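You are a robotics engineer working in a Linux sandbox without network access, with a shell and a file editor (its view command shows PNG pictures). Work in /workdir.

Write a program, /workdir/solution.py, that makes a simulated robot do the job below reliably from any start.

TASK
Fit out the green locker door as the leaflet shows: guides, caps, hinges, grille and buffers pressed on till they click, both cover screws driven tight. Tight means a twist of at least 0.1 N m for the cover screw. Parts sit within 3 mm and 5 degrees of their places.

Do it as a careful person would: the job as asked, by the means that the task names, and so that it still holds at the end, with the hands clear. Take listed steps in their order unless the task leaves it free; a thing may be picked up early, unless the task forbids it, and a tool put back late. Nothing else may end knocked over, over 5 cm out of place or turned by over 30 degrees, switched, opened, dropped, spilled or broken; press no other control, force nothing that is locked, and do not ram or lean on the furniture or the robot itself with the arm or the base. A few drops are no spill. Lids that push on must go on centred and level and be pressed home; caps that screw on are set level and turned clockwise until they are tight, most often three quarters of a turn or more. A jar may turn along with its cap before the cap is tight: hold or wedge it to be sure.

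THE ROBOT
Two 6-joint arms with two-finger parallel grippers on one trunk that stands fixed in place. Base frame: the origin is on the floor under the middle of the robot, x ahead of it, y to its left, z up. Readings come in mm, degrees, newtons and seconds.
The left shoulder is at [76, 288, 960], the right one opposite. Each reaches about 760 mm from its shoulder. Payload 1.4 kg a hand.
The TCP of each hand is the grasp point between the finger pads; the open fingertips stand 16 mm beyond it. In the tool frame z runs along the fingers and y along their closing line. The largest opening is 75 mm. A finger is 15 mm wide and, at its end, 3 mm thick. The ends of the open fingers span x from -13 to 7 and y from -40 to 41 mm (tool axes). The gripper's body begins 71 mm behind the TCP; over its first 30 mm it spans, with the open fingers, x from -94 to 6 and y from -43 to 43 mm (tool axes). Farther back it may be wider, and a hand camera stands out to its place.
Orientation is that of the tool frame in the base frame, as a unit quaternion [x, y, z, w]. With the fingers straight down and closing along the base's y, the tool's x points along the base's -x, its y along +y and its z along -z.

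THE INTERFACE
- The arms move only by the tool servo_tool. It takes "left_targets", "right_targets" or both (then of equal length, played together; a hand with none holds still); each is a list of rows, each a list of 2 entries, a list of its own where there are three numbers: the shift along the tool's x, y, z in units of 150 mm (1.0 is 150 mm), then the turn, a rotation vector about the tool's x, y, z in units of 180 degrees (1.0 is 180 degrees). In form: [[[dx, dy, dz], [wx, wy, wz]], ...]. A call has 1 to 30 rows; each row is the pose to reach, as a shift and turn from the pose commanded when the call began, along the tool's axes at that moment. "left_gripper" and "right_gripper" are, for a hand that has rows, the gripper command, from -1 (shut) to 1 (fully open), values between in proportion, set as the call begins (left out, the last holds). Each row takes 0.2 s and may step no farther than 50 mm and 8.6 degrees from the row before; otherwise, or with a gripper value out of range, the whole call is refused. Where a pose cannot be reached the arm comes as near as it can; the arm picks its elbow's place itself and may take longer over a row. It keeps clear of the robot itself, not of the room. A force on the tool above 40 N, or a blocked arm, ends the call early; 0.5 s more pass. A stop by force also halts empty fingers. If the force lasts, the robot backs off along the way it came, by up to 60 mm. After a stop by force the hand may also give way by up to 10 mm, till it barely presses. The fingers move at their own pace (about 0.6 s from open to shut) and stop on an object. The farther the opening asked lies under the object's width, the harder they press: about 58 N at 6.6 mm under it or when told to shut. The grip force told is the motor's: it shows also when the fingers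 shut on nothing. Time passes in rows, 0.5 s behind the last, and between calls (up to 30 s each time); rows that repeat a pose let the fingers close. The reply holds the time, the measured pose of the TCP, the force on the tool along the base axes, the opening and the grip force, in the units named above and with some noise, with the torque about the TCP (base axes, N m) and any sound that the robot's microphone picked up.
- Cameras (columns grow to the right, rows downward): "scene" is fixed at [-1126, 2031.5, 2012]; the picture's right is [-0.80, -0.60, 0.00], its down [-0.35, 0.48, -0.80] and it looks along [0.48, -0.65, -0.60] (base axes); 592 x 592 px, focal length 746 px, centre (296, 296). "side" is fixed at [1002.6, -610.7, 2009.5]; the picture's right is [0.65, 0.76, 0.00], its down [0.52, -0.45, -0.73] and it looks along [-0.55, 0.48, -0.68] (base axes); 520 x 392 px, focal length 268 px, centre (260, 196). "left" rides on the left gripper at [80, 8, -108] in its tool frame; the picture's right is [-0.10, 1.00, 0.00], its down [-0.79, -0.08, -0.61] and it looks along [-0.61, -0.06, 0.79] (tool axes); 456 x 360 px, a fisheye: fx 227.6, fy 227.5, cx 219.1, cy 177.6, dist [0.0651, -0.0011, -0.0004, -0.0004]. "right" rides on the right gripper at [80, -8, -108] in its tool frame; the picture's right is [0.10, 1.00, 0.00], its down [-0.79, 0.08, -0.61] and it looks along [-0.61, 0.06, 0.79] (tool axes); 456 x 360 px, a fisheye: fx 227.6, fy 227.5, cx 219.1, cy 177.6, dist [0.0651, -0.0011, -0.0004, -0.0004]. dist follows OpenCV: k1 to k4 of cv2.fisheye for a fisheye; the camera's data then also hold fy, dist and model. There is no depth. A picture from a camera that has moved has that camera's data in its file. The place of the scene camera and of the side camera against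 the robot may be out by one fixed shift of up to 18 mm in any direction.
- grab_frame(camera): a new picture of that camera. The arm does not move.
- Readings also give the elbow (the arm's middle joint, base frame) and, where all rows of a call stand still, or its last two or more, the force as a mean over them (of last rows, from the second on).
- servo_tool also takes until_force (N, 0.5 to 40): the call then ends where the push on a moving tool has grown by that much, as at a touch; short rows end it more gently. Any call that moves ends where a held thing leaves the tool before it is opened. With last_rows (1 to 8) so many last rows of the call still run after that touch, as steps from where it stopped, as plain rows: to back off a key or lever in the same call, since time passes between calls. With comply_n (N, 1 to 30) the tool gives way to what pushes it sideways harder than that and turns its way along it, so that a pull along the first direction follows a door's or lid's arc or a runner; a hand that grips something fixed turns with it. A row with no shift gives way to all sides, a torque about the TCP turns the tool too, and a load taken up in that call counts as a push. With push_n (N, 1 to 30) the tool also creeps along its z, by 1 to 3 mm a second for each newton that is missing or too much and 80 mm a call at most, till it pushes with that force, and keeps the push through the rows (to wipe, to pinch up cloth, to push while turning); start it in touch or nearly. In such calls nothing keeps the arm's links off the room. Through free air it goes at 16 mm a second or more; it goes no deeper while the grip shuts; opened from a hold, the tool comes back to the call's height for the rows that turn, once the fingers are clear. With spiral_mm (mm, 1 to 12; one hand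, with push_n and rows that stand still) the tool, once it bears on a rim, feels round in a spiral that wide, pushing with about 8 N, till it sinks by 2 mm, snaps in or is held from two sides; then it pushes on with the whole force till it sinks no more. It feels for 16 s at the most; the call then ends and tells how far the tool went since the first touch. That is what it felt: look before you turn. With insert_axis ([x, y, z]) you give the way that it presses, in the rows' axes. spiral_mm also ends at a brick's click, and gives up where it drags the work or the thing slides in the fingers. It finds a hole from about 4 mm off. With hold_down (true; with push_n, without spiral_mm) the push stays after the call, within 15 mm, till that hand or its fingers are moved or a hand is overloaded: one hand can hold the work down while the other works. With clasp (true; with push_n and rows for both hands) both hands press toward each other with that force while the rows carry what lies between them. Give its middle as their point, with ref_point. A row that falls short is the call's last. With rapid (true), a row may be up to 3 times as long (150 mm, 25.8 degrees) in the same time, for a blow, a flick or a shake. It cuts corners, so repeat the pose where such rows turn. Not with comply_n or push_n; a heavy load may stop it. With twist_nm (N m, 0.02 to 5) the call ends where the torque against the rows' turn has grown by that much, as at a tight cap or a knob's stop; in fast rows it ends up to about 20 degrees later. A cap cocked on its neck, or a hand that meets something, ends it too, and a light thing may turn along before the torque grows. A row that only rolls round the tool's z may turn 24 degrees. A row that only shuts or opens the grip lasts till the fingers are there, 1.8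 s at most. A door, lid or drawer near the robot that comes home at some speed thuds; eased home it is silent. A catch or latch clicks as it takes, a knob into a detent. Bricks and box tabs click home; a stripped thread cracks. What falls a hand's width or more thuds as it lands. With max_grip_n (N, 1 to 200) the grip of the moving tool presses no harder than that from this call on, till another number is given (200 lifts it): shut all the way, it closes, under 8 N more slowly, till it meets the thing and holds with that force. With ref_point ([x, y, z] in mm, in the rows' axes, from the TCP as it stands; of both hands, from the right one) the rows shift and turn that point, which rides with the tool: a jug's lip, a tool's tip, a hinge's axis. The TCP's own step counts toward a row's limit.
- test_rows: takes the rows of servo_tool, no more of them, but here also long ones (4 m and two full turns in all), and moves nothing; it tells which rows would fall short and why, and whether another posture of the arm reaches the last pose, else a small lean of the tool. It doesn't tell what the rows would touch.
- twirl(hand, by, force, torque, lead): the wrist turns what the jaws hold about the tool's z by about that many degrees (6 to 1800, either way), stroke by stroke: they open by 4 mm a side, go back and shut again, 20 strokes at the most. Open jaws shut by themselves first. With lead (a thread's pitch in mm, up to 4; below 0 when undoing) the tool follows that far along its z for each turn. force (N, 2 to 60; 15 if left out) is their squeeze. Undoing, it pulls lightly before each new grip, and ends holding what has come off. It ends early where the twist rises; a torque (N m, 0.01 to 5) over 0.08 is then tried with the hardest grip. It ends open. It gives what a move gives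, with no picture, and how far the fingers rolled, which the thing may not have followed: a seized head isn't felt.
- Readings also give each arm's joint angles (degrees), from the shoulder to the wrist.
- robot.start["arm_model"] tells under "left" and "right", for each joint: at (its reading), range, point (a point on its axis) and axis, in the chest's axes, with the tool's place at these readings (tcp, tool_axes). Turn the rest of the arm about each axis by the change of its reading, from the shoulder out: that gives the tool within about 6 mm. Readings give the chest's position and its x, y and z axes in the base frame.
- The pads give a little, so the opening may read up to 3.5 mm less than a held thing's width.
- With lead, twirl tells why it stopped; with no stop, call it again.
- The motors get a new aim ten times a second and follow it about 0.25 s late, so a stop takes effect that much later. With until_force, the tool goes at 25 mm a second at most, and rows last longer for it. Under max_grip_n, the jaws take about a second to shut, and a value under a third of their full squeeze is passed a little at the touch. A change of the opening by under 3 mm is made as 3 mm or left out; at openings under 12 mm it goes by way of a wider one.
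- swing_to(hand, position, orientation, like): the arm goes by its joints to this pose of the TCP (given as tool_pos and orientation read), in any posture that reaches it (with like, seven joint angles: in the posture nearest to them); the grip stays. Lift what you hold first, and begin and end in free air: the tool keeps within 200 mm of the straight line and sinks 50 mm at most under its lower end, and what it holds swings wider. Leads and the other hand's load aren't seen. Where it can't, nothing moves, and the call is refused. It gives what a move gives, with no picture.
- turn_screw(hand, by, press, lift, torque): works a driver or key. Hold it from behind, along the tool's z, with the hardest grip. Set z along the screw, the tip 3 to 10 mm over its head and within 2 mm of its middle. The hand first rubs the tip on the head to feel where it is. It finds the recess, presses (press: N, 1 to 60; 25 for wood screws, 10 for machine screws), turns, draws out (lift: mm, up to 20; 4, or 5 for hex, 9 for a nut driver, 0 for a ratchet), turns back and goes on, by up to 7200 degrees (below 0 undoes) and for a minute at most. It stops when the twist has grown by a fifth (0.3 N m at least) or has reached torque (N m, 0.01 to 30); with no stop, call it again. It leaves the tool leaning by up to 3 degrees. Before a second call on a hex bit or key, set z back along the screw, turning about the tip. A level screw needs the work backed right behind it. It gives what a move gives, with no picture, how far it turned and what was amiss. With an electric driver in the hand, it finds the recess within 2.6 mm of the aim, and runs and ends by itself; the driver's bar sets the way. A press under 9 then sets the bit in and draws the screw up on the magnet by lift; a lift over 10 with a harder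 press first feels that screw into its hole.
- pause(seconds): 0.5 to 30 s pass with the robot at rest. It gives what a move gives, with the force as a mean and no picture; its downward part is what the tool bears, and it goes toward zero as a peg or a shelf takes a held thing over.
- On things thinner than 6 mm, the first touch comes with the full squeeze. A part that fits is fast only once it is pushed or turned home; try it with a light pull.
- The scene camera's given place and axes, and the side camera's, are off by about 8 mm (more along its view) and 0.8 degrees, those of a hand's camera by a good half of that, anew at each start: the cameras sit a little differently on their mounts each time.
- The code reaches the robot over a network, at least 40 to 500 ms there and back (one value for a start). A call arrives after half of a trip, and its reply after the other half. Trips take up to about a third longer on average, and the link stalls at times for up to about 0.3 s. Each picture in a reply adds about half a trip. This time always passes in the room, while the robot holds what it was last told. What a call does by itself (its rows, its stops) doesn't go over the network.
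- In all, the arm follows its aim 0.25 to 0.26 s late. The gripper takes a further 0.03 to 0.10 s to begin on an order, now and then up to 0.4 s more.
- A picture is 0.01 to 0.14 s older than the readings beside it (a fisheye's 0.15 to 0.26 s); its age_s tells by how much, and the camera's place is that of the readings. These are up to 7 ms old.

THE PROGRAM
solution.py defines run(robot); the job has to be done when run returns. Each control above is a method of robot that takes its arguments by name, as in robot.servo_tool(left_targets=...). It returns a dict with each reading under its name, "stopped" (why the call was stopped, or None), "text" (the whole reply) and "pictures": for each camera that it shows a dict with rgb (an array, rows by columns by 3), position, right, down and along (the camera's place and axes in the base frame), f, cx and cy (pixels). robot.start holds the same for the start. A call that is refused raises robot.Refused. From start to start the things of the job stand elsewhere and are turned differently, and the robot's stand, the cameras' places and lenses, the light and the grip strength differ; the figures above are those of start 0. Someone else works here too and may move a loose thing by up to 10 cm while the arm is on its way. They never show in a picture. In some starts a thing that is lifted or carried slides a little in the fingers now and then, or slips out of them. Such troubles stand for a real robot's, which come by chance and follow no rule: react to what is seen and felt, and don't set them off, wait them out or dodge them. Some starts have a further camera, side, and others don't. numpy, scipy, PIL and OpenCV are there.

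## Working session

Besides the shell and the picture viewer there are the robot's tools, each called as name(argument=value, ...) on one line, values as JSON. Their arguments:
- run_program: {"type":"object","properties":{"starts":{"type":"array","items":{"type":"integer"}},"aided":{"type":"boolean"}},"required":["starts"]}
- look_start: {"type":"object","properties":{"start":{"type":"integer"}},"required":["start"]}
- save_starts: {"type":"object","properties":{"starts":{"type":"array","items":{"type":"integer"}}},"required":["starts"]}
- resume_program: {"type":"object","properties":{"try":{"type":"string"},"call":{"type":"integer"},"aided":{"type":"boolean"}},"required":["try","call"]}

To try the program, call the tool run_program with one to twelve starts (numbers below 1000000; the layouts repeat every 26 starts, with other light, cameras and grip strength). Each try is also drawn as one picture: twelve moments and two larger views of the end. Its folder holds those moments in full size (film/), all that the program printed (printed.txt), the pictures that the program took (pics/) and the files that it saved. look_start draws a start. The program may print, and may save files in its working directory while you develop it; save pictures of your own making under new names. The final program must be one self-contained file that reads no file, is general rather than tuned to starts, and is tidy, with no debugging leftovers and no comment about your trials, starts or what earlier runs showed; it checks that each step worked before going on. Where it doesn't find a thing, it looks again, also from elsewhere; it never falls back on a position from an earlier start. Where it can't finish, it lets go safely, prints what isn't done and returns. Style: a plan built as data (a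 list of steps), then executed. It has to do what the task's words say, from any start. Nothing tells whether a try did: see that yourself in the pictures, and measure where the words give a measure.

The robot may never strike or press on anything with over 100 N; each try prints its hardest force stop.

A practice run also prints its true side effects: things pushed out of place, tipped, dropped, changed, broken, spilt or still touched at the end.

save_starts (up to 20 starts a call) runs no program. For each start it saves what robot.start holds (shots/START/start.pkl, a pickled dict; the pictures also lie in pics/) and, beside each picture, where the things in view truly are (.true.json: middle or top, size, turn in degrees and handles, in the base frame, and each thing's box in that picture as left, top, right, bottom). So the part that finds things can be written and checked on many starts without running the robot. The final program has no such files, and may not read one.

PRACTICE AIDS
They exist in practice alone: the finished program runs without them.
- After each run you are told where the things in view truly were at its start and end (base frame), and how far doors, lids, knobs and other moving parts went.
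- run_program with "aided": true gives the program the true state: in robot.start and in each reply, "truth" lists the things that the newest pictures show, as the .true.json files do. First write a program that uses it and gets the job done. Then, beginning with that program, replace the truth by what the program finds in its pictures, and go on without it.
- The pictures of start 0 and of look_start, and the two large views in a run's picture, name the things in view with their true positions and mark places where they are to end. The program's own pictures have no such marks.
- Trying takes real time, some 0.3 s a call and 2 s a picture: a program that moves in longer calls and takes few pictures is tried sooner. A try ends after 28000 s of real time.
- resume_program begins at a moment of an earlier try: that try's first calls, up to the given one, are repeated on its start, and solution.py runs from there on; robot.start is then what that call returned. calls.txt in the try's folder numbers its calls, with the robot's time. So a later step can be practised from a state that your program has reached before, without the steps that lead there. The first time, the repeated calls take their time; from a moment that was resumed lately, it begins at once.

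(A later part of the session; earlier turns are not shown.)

```bash
cd /workdir/src; cat 74_handling.py 70_survey.py
```

```text
# ---------------------------------------------------------------- handling parts

HOVER = 28.0
SLIDE = np.diag([5, 0.8, 5, 3, 15, 3.0]) ** 2


def upward(tool):
    """The way up that keeps the pads in their planes."""
    return unit(Z - tool[:3, 1] * tool[2, 1])


def within(step, shift, turn):
    return np.linalg.norm(step[:3]) < shift and np.linalg.norm(step[3:]) < turn


class Handler(Bench):
    """Takes parts up, carries them and lays them down."""

    def recheck(self, arm, part):
        """Look at a part from where the hand is, and make sure that it lies as it was thought to."""
        evidence = [self.evidence(self.look(arm), part)]
        seen = refined(part.kind, part.pose, evidence, (2, 2, 1, 1), part.level, 0.3)
        twins = [] if part.seen_close else [refined(part.kind, pose, evidence, (2, 1, 1), False, 0.3) for pose in part.kind.twins(seen.pose)]
        part.sure = (seen.sharpness > 0.5 and within(part.kind.apart(seen.pose, part.pose), 4, 8)
                     and all(twin.score < 1.05 * seen.score for twin in twins))
        log("  recheck", part.sure, seen.info, part.kind.apart(seen.pose, part.pose), *[twin.info for twin in twins])  #DBG
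        show(self, evidence[0].view, seen, "re")  #DBG
        if not part.sure:
            raise Mishap(f"the {part.kind.name} does not lie as it did")
        part.pose = seen.pose

    def take(self, arm, part, tool, width, hold=None):
        """Come down on a part, shut the fingers on it and lift it. Without a planned hold, any width will do."""
        room, grip, up = Room(self.bodies(part)), inverse(part.pose) @ tool, upward(tool)
        opening = width + 6 if hold is None else room.opening(tool, width)
        self.travel(arm, shifted(tool, HOVER * up), opening)
        self.recheck(arm, part)
        tool = part.pose @ grip
        arm.glide(shifted(tool, 6 * up), 40)
        arm.ease_to(tool, up=up)
        if room.for_tips(tool, width, reliefs=[room.exact])[0] < 1.5:
            arm.push(1.5, 4)
        arm.wait(4, opening=0)
        if arm.gap < 2.5 or (hold is not None and abs(arm.gap + 0.8 - width) > 3):
            part.sure = False
            self.withdraw(arm, opening)
            raise Mishap(f"the fingers missed the {part.kind.name}")
        miss, axes = inverse(tool) @ arm.pose, arm.pose[:3, :3]
        doubt = np.diag([0, 0, 0, 1.5, 3, 1.5]) ** 2
        doubt[:3, :3] = axes.T @ np.diag([1.3, 1.3, 0.6]) ** 2 @ axes * np.outer((1, 0.4, 1), (1, 0.4, 1))
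        arm.load = Load(part, inverse(grip @ frame(miss[:3, 3] * (1, 0, 1), rotvec(miss) * Y)), doubt, arm.gap + 0.8, hold)
        part.fitted = False
        arm.glide(shifted(arm.pose, HOVER * Z), 40, still=0)

    def withdraw(self, arm, opening):
        arm.wait(3, opening=opening)
        arm.load = None
        arm.glide(shifted(arm.pose, HOVER * upward(arm.pose)), 40, still=3)

    def release(self, arm):
        arm.load.part.pose = arm.pose @ arm.load.pose
        self.withdraw(arm, Room(self.bodies()).opening(arm.pose, arm.load.width))

    def find_load(self, view):
        """Find how the part sits in the fingers; it may have slid. False if the picture does not show that."""
        load, evidence = view.arm.load, self.evidence(view)
        kind, guess = load.part.kind, view.pose @ load.pose
        spread = lever(carry(guess, kind.model.middle) - carry(view.pose, 7 * Z), view.pose[:3, :3])
        steady, slid = (judged(kind, fit_body(kind.model, guess, [view], lambda _: evidence.bodies, spread @ doubt @ spread.T, scales), [evidence])
                        for doubt, scales in ((load.doubt, (2, 2, 1, 1)), (SLIDE, (8, 4, 4, 2, 2, 1, 1))))
        best = slid if slid.score > 1.15 * steady.score + 3 else steady
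        log("  inhand", best is slid, steady.info, offset(steady.pose, guess), slid.info, offset(slid.pose, guess))  #DBG
        show(self, view, best, "in")  #DBG
        if best.sharpness > 0.3:
            load.pose = inverse(view.pose) @ best.pose
        return best.sharpness > 0.3

    def can_reach(self, arm, room, pose):
        """Whether the hand can bring its load to this pose, as it holds it now."""
        tool, width = pose @ inverse(arm.load.pose), arm.load.width
        return arm.reach(tool)[1] > -0.5 and room.for_tips(tool, width, reliefs=[room.close])[0] > -2 and room.for_rest(tool, width) > -1

    def hover(self, arm, room, pose, height):
        """Hold the load this high over a pose and look at both. The route is dropped if the load sits badly for it."""
        self.travel(arm, shifted(pose, height * Z) @ inverse(arm.load.pose))
        self.check_grip(arm)
        view = self.look(arm)
        if not (self.find_load(view) and self.can_reach(arm, room, pose)) and arm.load.hold is not None:
            arm.load.hold = None
            raise Mishap(f"the {arm.load.part.kind.name} sits badly in the fingers")
        return view

    def check_grip(self, arm):
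        if arm.gap < 1.5:
            part, part.pose, part.sure = arm.load.part, arm.pose @ arm.load.pose, False
            arm.load = None
            raise Mishap(f"the {part.kind.name} slipped out")

    def resting_place(self, arm, room):
        """A pose on free ground in which the hand can leave its load, however it holds it."""
        load, kind = arm.load, arm.load.part.kind
        floors = np.array([(rest @ turn)[2, :3] for rest, steadiness in kind.rests for turn in kind.symmetry if steadiness > -1])
        width, offers = min(kind.model.radius, np.median(kind.model.high - kind.model.low) / 2 + 12), []
        spots = room.free_spots(width, 14) or room.free_spots(width / 2, 14)
        for lean in range(-35, 46, 5):
            poses = np.array([frame(turn=leaning(heading, lean)) @ load.pose for heading in range(-150, 151, 15)])
            poses[:, :3, 3] -= carry(poses, kind.centre[None])[:, 0]
            poses = np.concatenate([frame(spot) @ poses for spot in spots])
            points = carry(poses, kind.skin[::3])
            poses[:, 2, 3] -= room.exact.clearance(points)
            tools = poses @ inverse(load.pose)
            drops = np.maximum(0, 0.5 - room.for_tips(tools, load.width, load.width + 2 * RELEASE)[0])
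            tools[:, 2, 3] += drops
            tilt = np.degrees(np.arccos(np.clip(floors @ poses[0, 2, :3], -1, 1).max()))
            costs = (reach_cost(arm, tools) + room.cost(tools, load.width) + np.ptp(room.loose.at(points), axis=1)
                     + drops / 3 + tilt / 25 + abs(lean - 5) / 100 + np.linalg.norm(tools[:, :2, 3] - (-100, 0), axis=1) / 1000)
            offers.append((costs.min(), tools[costs.argmin()] @ load.pose))
        cost, pose = min(offers, key=first)
        if np.isinf(cost):
            raise Trouble(f"there is no room to lay the {kind.name} down")
        return pose

    def lay_down(self, arm, room, pose):
        """Leave the load on the ground at about this pose."""
        part = arm.load.part
        self.hover(arm, room, pose, 12 - min(0, room.exact.clearance(carry(pose, part.kind.skin))))
        tool = pose @ inverse(arm.load.pose)
        sink = min(room.exact.clearance(carry(pose, part.kind.skin)), room.for_tips(tool, arm.load.width, reliefs=[room.exact])[0])
        arm.glide(shifted(tool, (2.5 - sink) * Z), 30)
        arm.push(2, 7)
        self.release(arm)
        part.pose, part.level = rested(part.kind, part.pose), True

    def back_off(self):
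        """After a mishap, note what has been lost and rise from whatever was touched."""
        for arm in self.arms:
            with contextlib.suppress(Mishap):
                if not arm.parked:
                    if arm.load:
                        arm.wait(3)
                        self.check_grip(arm)
                    arm.glide(self.overhead(arm, Room(self.bodies()), arm.pose, arm.gap), 40)


# ---------------------------------------------------------------- the bench

# Poses of the left hand, mirrored for the right: place, heading, lean, opening.
# The first views are given in the robot's frame, the others in the kit's.
FIRST_VIEWS = [((440, 130, 970), -20, 30, 75), ((430, -20, 950), -60, 28, 45), ((500, 30, 940), -30, 38, 75),
               ((520, 250, 980), -10, 35, 75), ((350, -100, 990), -55, 25, 75)]
DOOR_VIEWS = [((-130, 0, 110), -85, 15, 30), ((-70, 120, 100), 25, 20, 50),
              ((-120, 130, 90), -40, -10, 10), ((-10, 90, 80), -80, 35, 75), ((60, 70, 90), -15, 35, 75)]
BOARD_VIEWS = [((60, 250, 110), 0, 30, 75), ((50, 420, 110), 5, 30, 75), ((-30, 400, 130), 0, 8, 75),
               ((-30, 250, 130), -5, 8, 75), ((-170, 90, 130), -15, 0, 75), ((-175, 250, 130), -5, 0, 75),
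               ((-175, 400, 130), 0, 0, 75)]
IN_SIGHT = np.array([(5, 0, 45), (45, 0, 40), (5, 0, 90), (60, 0, 80), (10, 0, 150), (90, 0, 130), (10, 0, 230)])
DETOURS = [np.array([0, -lift, lift * tuck, 0, 0, 0]) for lift in range(0, 44, 4) for tuck in (0, 0.5)]


@dataclass
class Load:
    """A part in a hand: its pose in the tool's frame, the doubt about that, and the width between the pads."""
    part: Part
    pose: np.ndarray
    doubt: np.ndarray
    width: float
    hold: int | None = None
    tries: int = 0


class Bench:
    """Both arms, what they have seen of the kit, and how they get about over it."""

    def __init__(self, robot):
        self.robot = robot
        self.arms = [Arm(robot, hand) for hand in HANDS]
        self.parts = []

    def bodies(self, *without):
        """The parts that lie or sit somewhere."""
        without += tuple(arm.load.part for arm in self.arms if arm.load)
        return [part.body for part in self.parts if part not in without]

    def headroom(self, arm, room, tools, *gaps):
        """How far a hand and its load could sink from these poses."""
        points = [finger_points(np.r_[TIP_POINTS, SHANK_POINTS], *gaps), BODY_POINTS]
        if arm.load:
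            points.append(carry(arm.load.pose, arm.load.part.kind.skin))
        return room.loose.clearance(carry(tools, np.concatenate(points)))

    def overhead(self, arm, room, pose, *gaps):
        """The pose raised till the hand is well clear, as far as the arm reaches."""
        poses = np.array([shifted(pose, rise * Z) for rise in range(0, 84, 4)])
        wanted = np.ceil((14 - self.headroom(arm, room, pose, *gaps)) / 4)
        return poses[int(np.clip(wanted, 0, max(0, np.cumprod(arm.reach(poses)[1] > 0.3).sum() - 1)))]

    def cross(self, arm, room, joints, opening=None, **options):
        """Rise, and swing to these joint readings on a way that clears the room."""
        gaps = arm.gap, arm.gap if opening is None else opening
        above = self.overhead(arm, room, arm.pose, *gaps)
        if above[2, 3] > arm.pose[2, 3] + 1:
            arm.glide(above, 70, still=0)
        best = []
        for detour in DETOURS:
            stops = np.clip([arm.joints + detour, joints + detour], JOINT_LOW, JOINT_HIGH)
            way = np.concatenate([np.linspace(arm.joints, stops[0], 4), np.linspace(*stops, 24), np.linspace(stops[1], joints, 4)])
            tools = np.array([arm.predict(each, 0)[0] for each in way])
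            spare = self.headroom(arm, room, tools, *gaps)
            needed = np.min([spare[k] - 4 + 0.2 * np.linalg.norm(tools[:, :3, 3] - tools[k, :3, 3], axis=1) for k in (0, -1)], 0)
            best.append((min(0, (spare - np.minimum(needed, 25)).min()), stops if detour.any() else []))
            if best[-1][0] == 0:
                break
        log("   way", len(best), "%.0f" % max(best, key=first)[0])  #DBG
        arm.swing(*max(best, key=first)[1], joints, opening=opening, **options)

    def park(self, arm):
        if not arm.parked:
            self.cross(arm, Room(self.bodies()), solve(arm.hand, frame((200, SIDE[arm.hand] * 450, 980), leaning(0, -5)))[0])
            arm.parked = True

    def travel(self, arm, pose, opening=None):
        """Bring a hand down to a pose and to rest there, with the other one out of its way."""
        self.park(self.arms[arm is self.arms[0]])
        room, step = Room(self.bodies()), offset(pose, arm.pose)
        if np.linalg.norm(step[:2]) > 8 or np.linalg.norm(step[3:]) > 5:
            above = self.overhead(arm, room, pose, arm.gap, arm.gap if opening is None else opening)
            if above[2, 3] < pose[2, 3] + 1:
                return self.cross(arm, room, arm.joints_for(pose), opening, still=3)
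            self.cross(arm, room, arm.joints_for(above), opening)
        arm.glide(pose, opening=opening, still=3)

    def snap(self, arm):
        reply = self.robot.grab_frame(camera=arm.hand)
        return View(arm, reply["pictures"][arm.hand])

    def locate(self, view, scales=(4, 4, 2, 2, 1, 1)):
        """Find where the hand truly is from its newest view, and let the arm learn from it."""
        arm, guess = view.arm, view.pose
        held = [(arm.load.part.kind.model, guess @ arm.load.pose)] if arm.load else []
        information, agreement = fit_view(view, LANDMARKS, self.bodies() + held, arm.uncertainty() * 1.5, scales)
        arm.learn(view.pose, information)
        log("   look", offset(view.pose, guess), "ok %.2f" % agreement)  #DBG
        return view

    def look(self, arm):
        return self.locate(self.snap(arm))

    def evidence(self, view, *without):
        return Evidence(view, FURNITURE + self.bodies(*without))

    def viewpoint(self, arm, place, heading, lean):
        """The nearest pose to this one, mirrored for a right hand, that the arm reaches with ease."""
        pose = frame(np.multiply(place, (1, SIDE[arm.hand], 1)), leaning(SIDE[arm.hand] * heading, lean))
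        outward = unit((pose[:3, 3] - carry(arm.base, shoulder(arm.hand) + 60 * X)) * (1, 1, 0))
        poses = [nudged(pose, np.r_[-outward * 3 * k, np.cross(outward, Z) * k]) for k in range(-6, 50)]
        margins = arm.reach(np.array(poses))[1]
        return poses[np.argmin(np.abs(np.arange(-6, 50)) + 100 * np.maximum(5 - margins, 0))]

    def find_door(self, arm):
        """Find the kit from above, and from there a first guess at the arm's errors."""
        side, views, kit = SIDE[arm.hand], [], None
        for place, heading, lean, opening in FIRST_VIEWS:
            if kit is None:
                arm.swing(solve(arm.hand, frame(np.multiply(place, (1, side, 1)), leaning(side * heading, lean)))[0],
                          opening=opening, still=3)
                views.append(self.snap(arm))
                if len(views) >= 3:
                    fit_mount(arm, views)
                    kit = find_kit(views)
        if kit is None:
            raise Trouble("the door is not in sight")
        arm.base = inverse(kit)
        for view in views * 2:
            arm.forget(view.joints)
            arm.joints, arm.slack, arm.residue = view.joints, view.slack, np.zeros(6)
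            view.pose = arm.pose
            self.locate(view, (8, 8, 8, 8, 4, 4, 4, 2, 2, 1, 1))
        return views

    def survey(self):
        """Let each arm learn its errors over the door and look over its side of the board, then find the parts."""
        views = []
        for arm, other in (self.arms, self.arms[::-1]):
            self.park(other)
            mine = self.find_door(arm)
            for *pose, opening in DOOR_VIEWS + BOARD_VIEWS:
                arm.swing(arm.joints_for(self.viewpoint(arm, *pose)), opening=opening, still=3)
                mine.append(self.snap(arm))
                if len(mine) == 6:
                    fit_mount(arm, mine)
                self.locate(mine[-1], (8, 8, 4, 4, 4, 2, 2, 1, 1))
            views += mine
        evidence = [self.evidence(view) for view in views]
        self.parts.append(find_leaflet(evidence))
        for each in evidence:
            each.add(self.parts[0].body)
        self.parts += find_parts(evidence, ["screwdriver"] + [step.name for step in PLAN if step.action == "fit"])

    def look_at(self, spot, earlier, nearest=0):
        """A view of a spot, as close and steep as can be, and from another side than the earlier views."""
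        room, offers = Room(self.bodies()), []
        turns = np.array([frame(turn=leaning(heading, lean)) for heading in range(-150, 151, 15) for lean in range(-24, 50, 8)])
        tools = np.concatenate([frame(spot) @ turns @ frame(-point) for point in IN_SIGHT if point[2] >= nearest])
        for arm in self.arms:
            eyes = (tools @ arm.mount)[:, :3, 3] - spot
            worth = np.sqrt(np.maximum(unit(eyes)[:, 2], 0)) / np.linalg.norm(eyes, axis=1) * (1.0 if arm.parked else 1.2)
            for view in earlier:
                worth *= np.minimum(1, 0.3 + np.linalg.norm(eyes + spot - view.camera[:3, 3], axis=1) / 160)
            worth *= (reach_cost(arm, tools) < 0.5) & (self.headroom(arm, room, tools, WIDEST) > 12)
            offers.append((worth.max(), arm, tools[worth.argmax()]))
        worth, arm, tool = max(offers, key=first)
        if worth <= 0:
            return []
        self.travel(arm, tool, WIDEST)
        return [self.look(arm)]

    def sweeps(self, spot):
        """Ever wider looks for a thing that was last at this spot, if anywhere: new views, and the area that they cover."""
        if spot is not None:
            spot, views = np.r_[np.clip(spot[:2], *WORKTOP), FLOOR], []
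            for _ in range(3):
                views += self.look_at(spot, views)
            yield views, spot[:2] - 130, spot[:2] + 130
            yield [view for side in (X, Y, -X, -Y) for view in self.look_at(spot + 85 * side, [], 80)], spot[:2] - 190, spot[:2] + 190
        for shift, turn in (((20, -60, 10), 25), ((-10, 50, 0), -25)):
            views = []
            for arm in self.arms:
                for place, heading, lean, _ in DOOR_VIEWS[-2:] + BOARD_VIEWS:
                    self.travel(arm, self.viewpoint(arm, np.add(place, shift), heading + turn, lean), WIDEST)
                    views.append(self.look(arm))
            yield views, *WORKTOP

    def search(self, name, lost=None):
        """Find a loose part anew, first around the place where it was lost."""
        self.parts, evidence = [part for part in self.parts if part is not lost], []
        for views, low, high in self.sweeps(lost and lost.centre):
            evidence = evidence[-12:] + [self.evidence(view) for view in views]
            found = evidence and find_parts(evidence, [name], low, high, KINDS[name].plain)
            if found:
                self.parts += found
                found[0].seen_close = True
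                return found[0]
        raise Trouble(f"a {name} is nowhere to be seen")
```

```bash
cd /workdir/src; cat 66_routes.py 20_models.py 25_kinds.py
```

```text
# ---------------------------------------------------------------- grips and routes

PADS = [(0, 2, 0), (0, 7, 0.05), (0, 10.5, 0.15), (0, 13, 0.35), (3.5, 13, 0.45), (-3, 13, 0.45)]
ROLL = 5
RELEASE = 3.5
TIP_POINTS = GRIPPERS["left"][1].solids[0].edge_points(5) * (1, 1.15, 1) + 2 * Z
SHANK_POINTS = np.concatenate([solid.edge_points(12) for solid in GRIPPERS["left"][1].solids[1:3]])
BODY_POINTS = np.concatenate([box((-94, 6), span(45), (-101, -68.5)).edge_points(16),
                              box((74, 96), span(19), (-126, -104)).edge_points(10)])


def finger_points(points, *gaps):
    """Points of one finger, on both fingers at these openings."""
    return np.concatenate([(points + Y * np.asarray(gap)[..., None, None] / 2) * (1, side, 1) for gap in gaps for side in BOTH], -2)


class Grips:
    """The ways to hold a kind of part, as poses of the tool in its frame. The pinch lies at one of several places on the pads."""

    def __init__(self, kind):
        rolls = np.array([frame(turn=Y * angle) for angle in range(0, 360, ROLL)])
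        poses, self.pinches, self.costs = [], [], []
        for (index, (centre, axis, width, cost)), side, (x, z, pad_cost) in itertools.product(enumerate(kind.pinches), BOTH, PADS):
            poses.append(frame(centre, turn_onto(Y, side * axis)) @ rolls @ frame((-x, 0, -z)))
            fingers = carry(poses[-1], finger_points(np.r_[TIP_POINTS, SHANK_POINTS], width + 1.5))
            room = np.minimum(kind.model.distance(fingers).min(1), kind.model.distance(carry(poses[-1], BODY_POINTS)).min(1) - 3)
            self.pinches += [index] * len(rolls)
            self.costs += list(np.where(room > 0, cost + pad_cost, np.inf))
        self.poses, self.pinches, self.costs = np.concatenate(poses), np.array(self.pinches), np.array(self.costs)
        self.centres, self.axes, self.widths = (np.array(values, float)[self.pinches] for values in list(zip(*kind.pinches))[:3])


grips_of = functools.cache(Grips)


class Room:
    """The space that some bodies on the furniture leave for a hand."""

    def __init__(self, bodies):
        self.exact = copy.deepcopy(GROUND)
        for body in bodies:
            self.exact.add(*body)
        self.close, self.tight, self.loose = (self.exact.grown(margin) for margin in (1, 2, 5))

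    def for_tips(self, tools, *gaps, reliefs=None):
        """How far the fingertips could sink from these poses, with a narrow and with a wide berth."""
        tips = carry(tools, finger_points(TIP_POINTS, *gaps).astype(np.float32))
        return [relief.clearance(tips) for relief in reliefs or (self.tight, self.loose)]

    def for_rest(self, tools, gap):
        """How far the rest of the hand could sink."""
        return np.minimum(*(self.loose.clearance(carry(tools, points.astype(np.float32)))
                            for points in (finger_points(SHANK_POINTS, gap), BODY_POINTS)))

    def cost(self, tools, width):
        opened = min(width + 2 * RELEASE, WIDEST)
        (tips, berth), rest = self.for_tips(tools, width, opened), self.for_rest(tools, opened)
        cost = 0.6 * ramp(tips, 3, -0.5) ** 2 + 0.3 * (berth < -1) + 0.6 * ramp(rest, 12, 2) ** 2
        return np.where((tips > -0.5) & (rest > 2), cost, np.inf)

    def opening(self, tool, width):
        """The widest of some openings around this width for which the fingertips have room."""
        openings = [min(width + 2 * slack, WIDEST) for slack in (8, 6, RELEASE)]
        room = [min(self.for_tips(tool, width, (width + each) / 2, each)[0], self.for_rest(tool, each), 1) for each in openings]
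        return next(each for each, clear in zip(openings, room) if clear >= room[-1] - 0.3)

    def free_spots(self, width, count):
        """Places on the board or the door with this much bare ground around them, the roomiest first."""
        grid = level_grid(BOARD.low, BOARD.high, 4, 0)
        heights = self.tight.at(grid)
        bare = (cv2.morphologyEx(heights, cv2.MORPH_GRADIENT, np.ones((3, 3))) < 0.5) & (heights > -1) & (heights < FLOOR + 0.2)
        room = cv2.distanceTransform(np.pad(bare, 1).astype(np.uint8), cv2.DIST_L2, 5)[1:-1, 1:-1] * 4 + 4
        spots = []
        while len(spots) < count and room.max() > width:
            spots.append(grid[np.unravel_index(room.argmax(), room.shape)])
            room[np.linalg.norm(grid - spots[-1], axis=-1) < 65] = 0
        return spots


def ramp(values, start, end):
    return np.clip((values - start) / (end - start), 0, 1)


def reach_cost(arm, tools):
    """How awkward it is for the arm to come down on these poses."""
    above = tools.copy()
    above[:, 2, 3] += 30
    margin = np.minimum(arm.reach(tools)[1], arm.reach(above)[1] + 0.5)
    wrist = carry(inverse(arm.base), tools[:, :3] @ [-44, 0, -166, 1])
    cost = 0.6 * ramp(margin, 12, 1.5) ** 2 + 0.6 * ramp(wrist[:, 0], 240, 190)
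    return np.where((margin > 1.5) & (wrist[:, 0] > 190), cost, np.inf)


@dataclass
class Holds:
    """Ways to have a part in a hand at some places: which place, which arm and grip, the tool's pose and the cost."""
    places: np.ndarray
    holds: np.ndarray
    tools: np.ndarray
    costs: np.ndarray

    @staticmethod
    def joined(many):
        return Holds(*map(np.concatenate, zip(*(vars(each).values() for each in many))))

    def only(self, chosen):
        return Holds(*(values[chosen] for values in vars(self).values()))


def cheapest(keys, costs, size):
    best = np.full(size, np.inf)
    np.minimum.at(best, keys, costs)
    return best


def holds_at(kind, poses, arms, room, slant):
    """The holds of a part at these poses, with the closing line no steeper than the slant."""
    grips, poses = grips_of(kind), np.reshape(poses, (-1, 1, 4, 4))
    if kind.symmetry is ROUND:
        spins = np.arctan2(poses[:, 0, 2, 1], poses[:, 0, 2, 0]) + np.pi / 2
        poses = poses @ np.reshape([frame(turn=Z * np.degrees(spin)) for spin in spins], poses.shape)
    poses = (poses @ np.array(kind.symmetry)).reshape(-1, 4, 4).astype(np.float32)
    upward, slopes = (poses[:, 2, :3] @ grips.poses[:, :3, k].T.astype(np.float32) for k in (2, 1))
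    needed = (np.arange(len(poses)) % len(kind.symmetry) == 0)[:, None] | (grips.axes[:, 2] == 0)
    rows, picks = np.nonzero((upward < -0.55) & (np.abs(slopes) < np.sin(np.radians(slant))) & np.isfinite(grips.costs) & needed)
    tools = poses[rows] @ grips.poses[picks].astype(np.float32)
    corners = carry(tools, np.array([(6.3, 0, 16.7), (-5.5, 0, 16.7), (96, 0, -104), (-94, 0, -68.5)], np.float32))
    likely = np.flatnonzero(GROUND.clearance(corners) > -4)
    costs = np.full((len(arms), len(tools)), np.inf)
    costs[:, likely] = [reach_cost(arm, tools[likely]) for arm in arms]
    for width in np.unique(grips.widths):
        mine = np.flatnonzero(np.isfinite(costs).any(0) & (grips.widths[picks] == width))
        for some in np.array_split(mine, 1 + len(mine) // 500):
            costs[:, some] += room.cost(tools[some], width)
    costs += grips.costs[picks] + 0.25 * (upward[rows, picks] + 1) + 1.5 * np.abs(slopes[rows, picks])
    hands, chosen = np.nonzero(np.isfinite(costs))
    return Holds(rows[chosen] // len(kind.symmetry), hands * len(grips.poses) + picks[chosen], tools[chosen], costs[hands, chosen])


class Routes:
    """The cheapest ways to bring a part from any hold to one of its goals, with put-downs on the way where they help."""

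    LEG = 1.2

    def __init__(self, kind, goals, arms, room):
        self.kind, self.arms, self.room, self.grips = kind, arms, room, grips_of(kind)
        self.size = len(arms) * len(self.grips.poses)
        self.goals, self.stops = [pose for pose, _ in goals], None
        self.ends = holds_at(kind, self.goals, arms, room, 45)
        self.ends.costs += np.array([cost for _, cost in goals])[self.ends.places]
        self.to_go = cheapest(self.ends.holds, self.ends.costs, self.size)

    def allow_stops(self):
        kind, poses, steadiness = self.kind, [], []
        for spot in self.room.free_spots(min(kind.model.radius, np.median(kind.model.high - kind.model.low) / 2 + 12), 18):
            for rest, steady in kind.rests:
                for pose in kind.headings(rest, 15) if steady > 10 else ():
                    pose = shifted(pose, spot + Z * self.room.exact.at(spot))
                    points = carry(pose, kind.filling[::7])
                    if np.ptp(self.room.loose.at(points)) < 0.5 and np.ptp(self.room.exact.at(points)) < 0.5:
                        poses.append(pose)
                        steadiness.append(steady)
        picks = holds_at(kind, poses, self.arms, self.room, 12)
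        steady, rolls, drops = np.array(steadiness)[picks.places], 360 // ROLL, []
        for tilt in range(-3, 4):
            drop = picks.only(steady * 0.5 > abs(tilt) * ROLL * (1 + (steady < 15)))
            drop.holds += (drop.holds + tilt) % rolls - drop.holds % rolls
            drop.costs += self.LEG + (3 + 20 * abs(tilt)) / np.array(steadiness)[drop.places] * 0.5
            drops.append(drop.only(np.isfinite(self.grips.costs[drop.holds % len(self.grips.poses)])))
        self.stops, direct = Holds.joined(drops), self.to_go
        for _ in range(5):
            onward = cheapest(picks.places, picks.costs + self.to_go[picks.holds], len(poses))[self.stops.places]
            self.to_go = np.minimum(direct, cheapest(self.stops.holds, self.stops.costs + onward, self.size))
        self.stops.costs += onward

    def best_pick(self, pose, shunned=0.0):
        """The cost of the best route from this pose, its first hold and the tool's pose for that."""
        picks = holds_at(self.kind, [pose], self.arms, self.room, 35)
        if not len(picks.costs):
            return np.inf, None, None
        if self.stops is None and (picks.costs + (self.to_go + shunned)[picks.holds]).min() > self.LEG + 0.8:
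            self.allow_stops()
        costs = picks.costs + (self.to_go + shunned)[picks.holds]
        return costs.min(), picks.holds[costs.argmin()], squared(picks.tools[costs.argmin()])

    def best_place(self, hold):
        """Where a part in this hold goes next: its pose, and the number of the goal, or None for a put-down."""
        offers = [(each.costs[k], each, k) for each in (self.ends, self.stops) if each is not None
                  for k in np.flatnonzero(each.holds == hold)]
        cost, each, k = min(offers, key=first, default=(np.inf, None, None))
        if np.isinf(cost):
            return None, None
        return squared(each.tools[k]) @ inverse(self.grips.poses[hold % len(self.grips.poses)]), each.places[k] if each is self.ends else None


def on_pads(points, inset):
    """Which points, in the tool's frame, lie between the pads by at least the inset."""
    x, z = points[..., 0], points[..., 2]
    return (x < 6.3 - inset) & (z < 16 - inset) & (z > -12) & (x - z > -21.5 + 1.4 * inset)


def rough_grips(part, arms, room):
    """Grips that need not fit a part's faces, for getting it out of a tight place: cost, arm, tool's pose and opening."""
    kind = part.kind
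    points = carry(part.pose, kind.filling[np.random.default_rng(0).permutation(len(kind.filling))[:900]]).astype(np.float32)
    found = []
    for heading in range(0, 360, 12):
        ahead, leans = rot(heading * Z)[:, 0], np.array(list(itertools.product(range(-40, 53, 6), range(-28, 29, 7))))
        turns = np.array([frame(turn=rot(heading * Z) @ rot(roll * X) @ leaning(0, pitch)) for pitch, roll in leans], np.float32)
        for along in np.linspace(-1, 1, 7) * min(0.7 * kind.model.radius, 14):
            tools, middle = turns.copy(), part.centre + along * ahead
            near = points[np.abs((points - middle) @ ahead) < 9]
            if len(near) < 20:
                continue
            tools[:, :3, 3] = middle - tools[:, :3, :3] @ (0, 0, 12)
            across = (near - tools[:, None, :3, 3]) @ tools[:, :3, 1:2]
            tools[:, :3, 3] += tools[:, :3, 1] * (across.max(1) + across.min(1)) / 2
            gaps = np.ptp(across, axis=1)[:, 0] + 6
            sinks = np.minimum(room.for_tips(tools, gaps - 8, gaps, reliefs=[room.close])[0] - 0.8, room.for_rest(tools, gaps) - 2)
            tools[:, 2, 3] -= np.minimum(sinks, 3)
            reaches = np.array([reach_cost(arm, tools) for arm in arms])
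            for k in np.flatnonzero(np.isfinite(reaches).any(0) & (gaps < WIDEST)):
                local = carry(inverse(tools[k]), points)
                held, around = local[on_pads(local, 1)], local[on_pads(local, -2.5)]
                if len(held) < 15:
                    continue
                sides = [held[side * held[:, 1] > (side * held[:, 1]).max() - 0.7] for side in BOTH]
                line = sides[0].mean(0) - sides[1].mean(0)
                wedge = max((side * around[:, 1]).max() - (side * held[:, 1]).max() for side in BOTH)
                spare = gaps[k] / 2 - np.abs(around[:, 1]).max()
                cost = (angle_between(line, Y) / 25) ** 2 + (wedge / 1.3) ** 2 + 8 / np.sqrt(len(held)) + abs(leans[k, 1]) / 50 + abs(along) / 30
                if spare > 1.5 and line[1] > 3:
                    found.append((cost + reaches[:, k].min(), arms[reaches[:, k].argmin()], squared(tools[k]), gaps[k]))
    found = sorted(found, key=first)[:150]
    return sorted(((cost + 0.5 * sum(tips < 0 for tips in room.for_tips(tool, gap, gap + 3)), arm, tool, gap)
                   for cost, arm, tool, gap in found), key=first)


# ---------------------------------------------------------------- the kit and the hand
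# All measures are in mm. The kit's frame lies on the board under the middle of the door, with x toward
# the hinges and z up. A part's frame lies at its foot and is parallel to the kit's when it is fitted.

BOTH = (1, -1)
TABLE = -12.0
FLOOR = 2.8
LOCK = -55.0


def dot(centre, radius, height):
    return rod(centre, radius, (height - 0.3, height + 1), "black", sides=12)


def stud(centre, radius, height, paint="pin", foot=1.0):
    return peg(centre, [(radius, foot), (radius, height - 1.6), (radius - 1, height)], paint, sides=12)


def collar(x, y, length, width):
    inside = box((x - length + 1.9, x + length - 1.9), (y - width + 1.9, y + width - 1.9), (FLOOR, 12))
    return box((x - length, x + length), (y - width, y + width), (1, 7.6), "green", [inside])


def door_side(s):
    notch = box((LOCK - 15 * s - 7, LOCK - 15 * s + 7), (160 * s, 180 * s), (14, 30))
    return [box((109.8 * s, 108.3 * s), span(169.6), (0, 19.5), "green"),
            box(span(109.8), (169.6 * s, 168.1 * s), (0, 19.5), "green", [notch]),
            rod((LOCK, 68 * s), 6, (1, 31.6), "pin"),
            peg((LOCK, 68 * s), [(6, 31.6), (4.8, 34)], "steel", [dot((LOCK, 68 * s), 3, 34)]),
            collar(LOCK - 15 * s, 135 * s, 15.4, 10.4),
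            stud((LOCK + 15 * s, 40 * s), 2.5, 15), stud((-92, 103 * s), 3, 13), stud((22, 141.8 * s), 3.1, 17.4),
            stud((75.7, 92 * s), 2.8, 11.4), stud((75.7, 124 * s), 2.8, 11.4)]


def board_side(s):
    return [box((-120, -111), (146 * s, 171 * s), (0, 7.5), "brown"),
            box((-120, -87), (171 * s, 180 * s), (0, 7.5), "brown"),
            box((86, 114), (171 * s, 180 * s), (0, 7.5), "brown"),
            box((5 + 55 * s - 4.3, 5 + 55 * s + 4.3), (334, 406), (0, 12), "brown"),
            rod((-148.3, -246.5 + 25 * s), 7.7, (0, 11), "brown", [rod((-148.3, -246.5 + 25 * s), 3.2, (1, 30), sides=12)])]


DOOR = Model(box(span(109.8), span(169.6), (0, FLOOR), "green"), collar(76, 0, 20.4, 42.4),
             box((63.6, 88.4), span(33.8), (1, FLOOR + 0.3), "black"), *door_side(1), *door_side(-1))
BOARD = Model(box((-199.7, 140), span(428.5), (TABLE, 0), "wood"), *board_side(1), *board_side(-1),
              box((-82, -48), (208, 242), (0, 6.5), "brown", [rod((-65, 225), 8.5, (0.2, 30))]),
              box((-196, -182), (326, 422), (0, 0.3), "paper"))
TABLE_TOP = Model(box((-235, 330), span(640), (TABLE - 30, TABLE), "table"))

SHAPES = {
    "lock case": Model(box(span(25), span(50), (0, 10), "steel", bevel=3.5, holes=[
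        dot((15, 40), 3, 10), dot((-15, -40), 3, 10), rod((0, 0), 8, (-1, 11), "shade"),
        rod((0, 22), 8.2, (-1, 11), "shade"), box(span(4.6), (22, 40.8), (-1, 11), "shade"),
        box(span(20), (-34, -18), (2, 11))])),
    "barrel": Model(rod((0, 0), 7.6, (0, 25.4), "brass"), box(span(4), (0, 18.5), (0, 25.4), "brass"),
                    rod((0, 0), 5.5, (20, 25.7), "steel"), box(span(0.5), span(4), (20, 25.9), "black")),
    "follower": Model(rod((0, 0), 7.5, (0, 10.5), "brass"), box(span(21), span(7), (10.5, 13.5), "brass", bevel=5),
                      box(span(4), span(4), (13.5, 27.5), "slate"),
                      *[stud((15 * s, 0), 2.5, 24.5, "brass", 13.5) for s in BOTH]),
    "dead bolt": Model(box(span(19), span(7), (0, 8), "slate"), box((-14.7, -1.4), span(5.8), (8, 22.5), "slate")),
    "rod guide": Model(Solid([(a * (13 - c), b * (7.8 - c), z) for a in BOTH for b in BOTH
                              for c, z in ((1.2, 0), (0, 1.2), (0, 25.6))],
                             "white", [box(span(5.6), span(20), (14.6, 40))])),
    "latch rod": Model(rod((0, 0), 7.2, (0, 4), "steel", [rod((0, 0), 2.9, (-1, 6), "shade", sides=12)]),
                       Solid([(s * x, y, z) for s in BOTH for x, y in ((5, 4), (5, 171), (2, 177.6)) for z in (0, 4)],
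                             "steel")),
    "lock cover": Model(box(span(28), span(76.5), (0, 33), "green", [
        box(span(26), span(90), (-1, 27)), *[rod((0, 68 * s), 3.7, (20, 40), "shade", sides=12) for s in BOTH]])),
    "cover screw": Model(peg((0, 0), [(2, 0), (3, 1), (3, 14)], "steel", sides=12),
                         peg((0, 0), [(5.5, 14), (5.5, 17), (4.5, 18)], "steel")),
    "grille": Model(box(span(17.8), span(39.8), (0, 16.2), "cream", bevel=1.5, holes=[
        box((x - 1.35, x + 1.35), span(33.3), (1, 30), "black") for x in (-10.2, -3.4, 3.4, 10.2)])),
    "hinge": Model(box((-10.5, 16), span(26), (0, 2.5), "steel", [dot((0, 16 * s), 3, 2.5) for s in BOTH], bevel=2),
                   box((13.3, 16), span(26), (0, 19.5), "steel"), rod((19.5, 14.5), 6.3, span(26), "steel", axis=1),
                   rod((19.5, 14.5), 3, span(29), "slate", axis=1, sides=12)),
    "stiffener": Model(box(span(20), span(154), (0, 1.8), "steel",
                           [rod((0, 142 * s), 3.5, (-1, 5), "shade", sides=12) for s in BOTH]),
                       box(span(12.8), span(126.5), (1.8, 15.7), "steel",
                           [box(span(11.4), span(200), (2.1, 14.3), "shade")])),
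    "push cap": Model(peg((0, 0), [(7.9, 0), (7.9, 15), (5, 18), (1.5, 19.3)], "rubber", [rod((0, 0), 3.4, (-1, 12), "black", sides=12)])),
    "buffer": Model(peg((0, 0), [(6.3, 0), (7, 0.8), (7, 19.2), (4.7, 22)], "red", [rod((0, 0), 3.4, (-1, 12), "black", sides=12)])),
    "screwdriver": Model(peg((0, 0), [(10, -83), (13.5, -78), (13.5, -14), (9, -8)], "amber", axis=0),
                         peg((0, 0), [(9, -8), (12.5, 0), (12.5, 11), (8, 16)], "amber", axis=0),
                         rod((0, 0), 3, (16, 84), "steel", axis=0, sides=12)),
    "leaflet": Model(Solid([(x, 210 * s, z) for s in BOTH for x, z in ((0, 4), (145, 265), (148, 264), (3, 4))], "print"),
                     box((0, 193), span(210), (0, 4), "print")),
}

TIP = 14.7
FINGER_SECTIONS = [(TIP, -5.5, 0.0, 2.4, 2.4), (-11.2, -29.3, 0.6, 6.9, 4.0), (-29.5, -46.5, 1.8, 14.3, 6.0),
                   (-52.5, -60.0, 3.2, 23.6, 20.0), (-61.8, -60.0, 3.2, 23.6, 23.6)]


def finger(s, rack):
    """A finger at no opening, from its sections (z, back, inside, outside at the front and at the back)."""
    cuts = [[(x, s * y, z) for x, y in ((6.3, inner), (6.3, outer), (back, inner), (back, rear))]
            for z, back, inner, outer, rear in FINGER_SECTIONS]
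    solids = [Solid(a + b, "hand") for a, b in itertools.pairwise(cuts)]
    if rack:
        solids += [box((-60, 6.3), (3.2 * s, 23.5 * s), (-67.9, -61.8), "hand"),
                   box((-14, 6.3), (-34.9 * s, 5 * s), (-67.9, -63.2), "hand")]
    return Model(*solids)


def palm(s):
    return Model(box((-88, -4), (-38 * s, 45 * s), (-80, -68.5), "hand"), box((-80, 5), span(25), (-80, -77), "hand"),
                 rod((-44, 0), 27, (-150, -80), "hand"))


GRIPPERS = {hand: (palm(side), finger(1, side == 1), finger(-1, side == -1)) for hand, side in SIDE.items()}


def gripper_bodies(hand, pose, gap):
    return [(model, pose @ frame((0, s * gap / 2, 0))) for model, s in zip(GRIPPERS[hand], (0, 1, -1))]


# ---------------------------------------------------------------- kinds of parts

ROUND = [frame(turn=Z * angle) for angle in range(0, 360, 15)]
HALF_TURN = ROUND[::12]


class Kind:
    """A kind of part: its shape, its main paint, the turns that leave it as it was, and where it can be pinched.

    A pinch is a point between the pads, their closing line, the width there and a cost."""

    def __init__(self, name, paint, symmetry=ROUND[:1], pinches=()):
        self.name, self.model, self.paint, self.symmetry, self.pinches = name, SHAPES[name], paint, symmetry, pinches
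        self.cell = float(np.clip(self.model.radius / 20, 1.5, 4))
        self.filling = self.model.filling(0.7 * self.cell)
        self.centre, self.bulk, self.tumbles = self.filling.mean(0), ConvexHull(self.model.corners).area, bool(pinches)
        self.skin = np.concatenate([solid.edge_points(8) for solid in self.model.solids])
        self.plain = 0.9 if self.model.radius > 13 else 0.6

    def apart(self, a, b):
        """The least step between two poses of such a part, about its centre."""
        steps = [offset(a @ turn @ frame(self.centre), b @ frame(self.centre)) for turn in self.symmetry]
        step = min(steps, key=lambda step: np.linalg.norm(step[3:]))
        if self.symmetry is ROUND:
            step[3:] = rotvec(turn_onto(b[:3, 2], a[:3, 2]))
        return step

    def rests(self):
        """The poses in which it lies still with its centre over the origin, each with the tilt that would tip it."""
        if not self.tumbles:
            return [(frame(-self.centre * (1, 1, 0) - self.model.low[2] * Z), 90)]
        found, corners = [], self.model.corners - self.centre
        for *down, height in np.unique(np.round(ConvexHull(corners).equations, 4), axis=0) * (1, 1, 1, -1):
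            pose = frame(height * Z, turn_onto(down, -Z))
            points = carry(pose, corners)
            inset = cv2.pointPolygonTest(cv2.convexHull(points[points[:, 2] < 0.1, :2].astype(np.float32)), (0, 0), True)
            found.append((pose @ frame(-self.centre), np.degrees(np.arctan2(inset, height))))
        rests = []
        for pose, steadiness in sorted(found, key=lambda rest: -rest[1]):
            if steadiness > -4 and all(angle_between(pose[2, :3], (other @ turn)[2, :3]) > 30
                                      for other, _ in rests for turn in self.symmetry):
                rests.append((pose, steadiness))
        return rests

    def twins(self, pose):
        """The poses in which it would look much the same."""
        poses = [pose]
        for axis in (Z, X, Y):
            other = pose @ nudged(np.eye(4), np.r_[0, 0, 0, 180 * axis], self.model.middle)
            if self.tumbles and all(np.linalg.norm(self.apart(other, each)[3:]) > 10 for each in poses):
                poses.append(other)
        return poses[1:]

    def headings(self, rest, step):
        """The rest turned about the upright in steps of about so many degrees, but for turns that change nothing."""
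        same = sum(angle_between(rest[2, :3], (rest @ turn)[2, :3]) < 1 for turn in self.symmetry)
        return [frame(turn=Z * angle) @ rest for angle in np.linspace(0, 360 / same, max(1, round(360 / same / step)), False)]


KINDS = {kind.name: kind for kind in (
    Kind("lock case", "steel", pinches=[((0, y, 8), X, 50, abs(y) / 60) for y in (0, 18, -18)]),
    Kind("barrel", "brass", pinches=[((0, 0, 19), X, 15.2, 0), ((0, 0, 12), X, 15.2, 0), ((0, 5.4, 19), Y, 26.1, 0.15),
                                     ((0, 0, 12.7), Z, 25.7, 0.2)]),
    Kind("follower", "brass", HALF_TURN, [((0, 0, 23), Y, 8, 0), ((0, 0, 9), Y, 15, 0.1), ((0, 0, 20.5), X, 35, 0.4)]),
    Kind("dead bolt", "slate", pinches=[((-8, 0, 17), Y, 11.6, 0), ((-8, 0, 17), X, 13.3, 0.05), ((0, 0, 6), Y, 14, 0.1),
                                        ((0, 0, 5), X, 38, 0.2), ((-8, 0, 11.2), Z, 22.5, 0.2)]),
    Kind("rod guide", "white", HALF_TURN, [((0, 0, 13), X, 26, 0), ((0, 0, 19), X, 26, 0), ((0, 0, 11), Y, 15.6, 0.1)]),
    Kind("latch rod", "steel", [np.eye(4), frame(4 * Z, 180 * Y)],
         [((0, y, 4.3), X, 10, abs(y - 75) / 150) for y in (35, 50, 85, 100)]),
    Kind("lock cover", "green", HALF_TURN, [((0, y, 25), X, 56, abs(y) / 80) for y in (0, 22, -22)]),
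    Kind("cover screw", "steel", ROUND, [((0, 0, 15.7), X, 10.5, 0), ((0, 0, 7), X, 6, 0.3)]),
    Kind("grille", "cream", HALF_TURN, [((0, y, 13.5), X, 35.6, abs(y) / 60) for y in (0, 18, -18)]),
    Kind("hinge", "steel", pinches=[((19.5, 0, 14.5), Y, 58, 0), ((19.5, 0, 14.5), X, 12.6, 0.3)]),
    Kind("stiffener", "steel", HALF_TURN, [((0, y, 13), X, 25.6, abs(y) / 80) for y in (0, 25, -25)]),
    Kind("push cap", "rubber", ROUND, [((0, 0, 10.5), X, 15.8, 0), ((0, 0, 9.6), Z, 19.3, 0.3)]),
    Kind("buffer", "red", ROUND, [((0, 0, 11), X, 14, 0), ((0, 0, 15), X, 14, 0.05), ((0, 0, 11), Z, 22, 0.1)]),
    Kind("screwdriver", "amber"),
    Kind("leaflet", "print"),
)}
```

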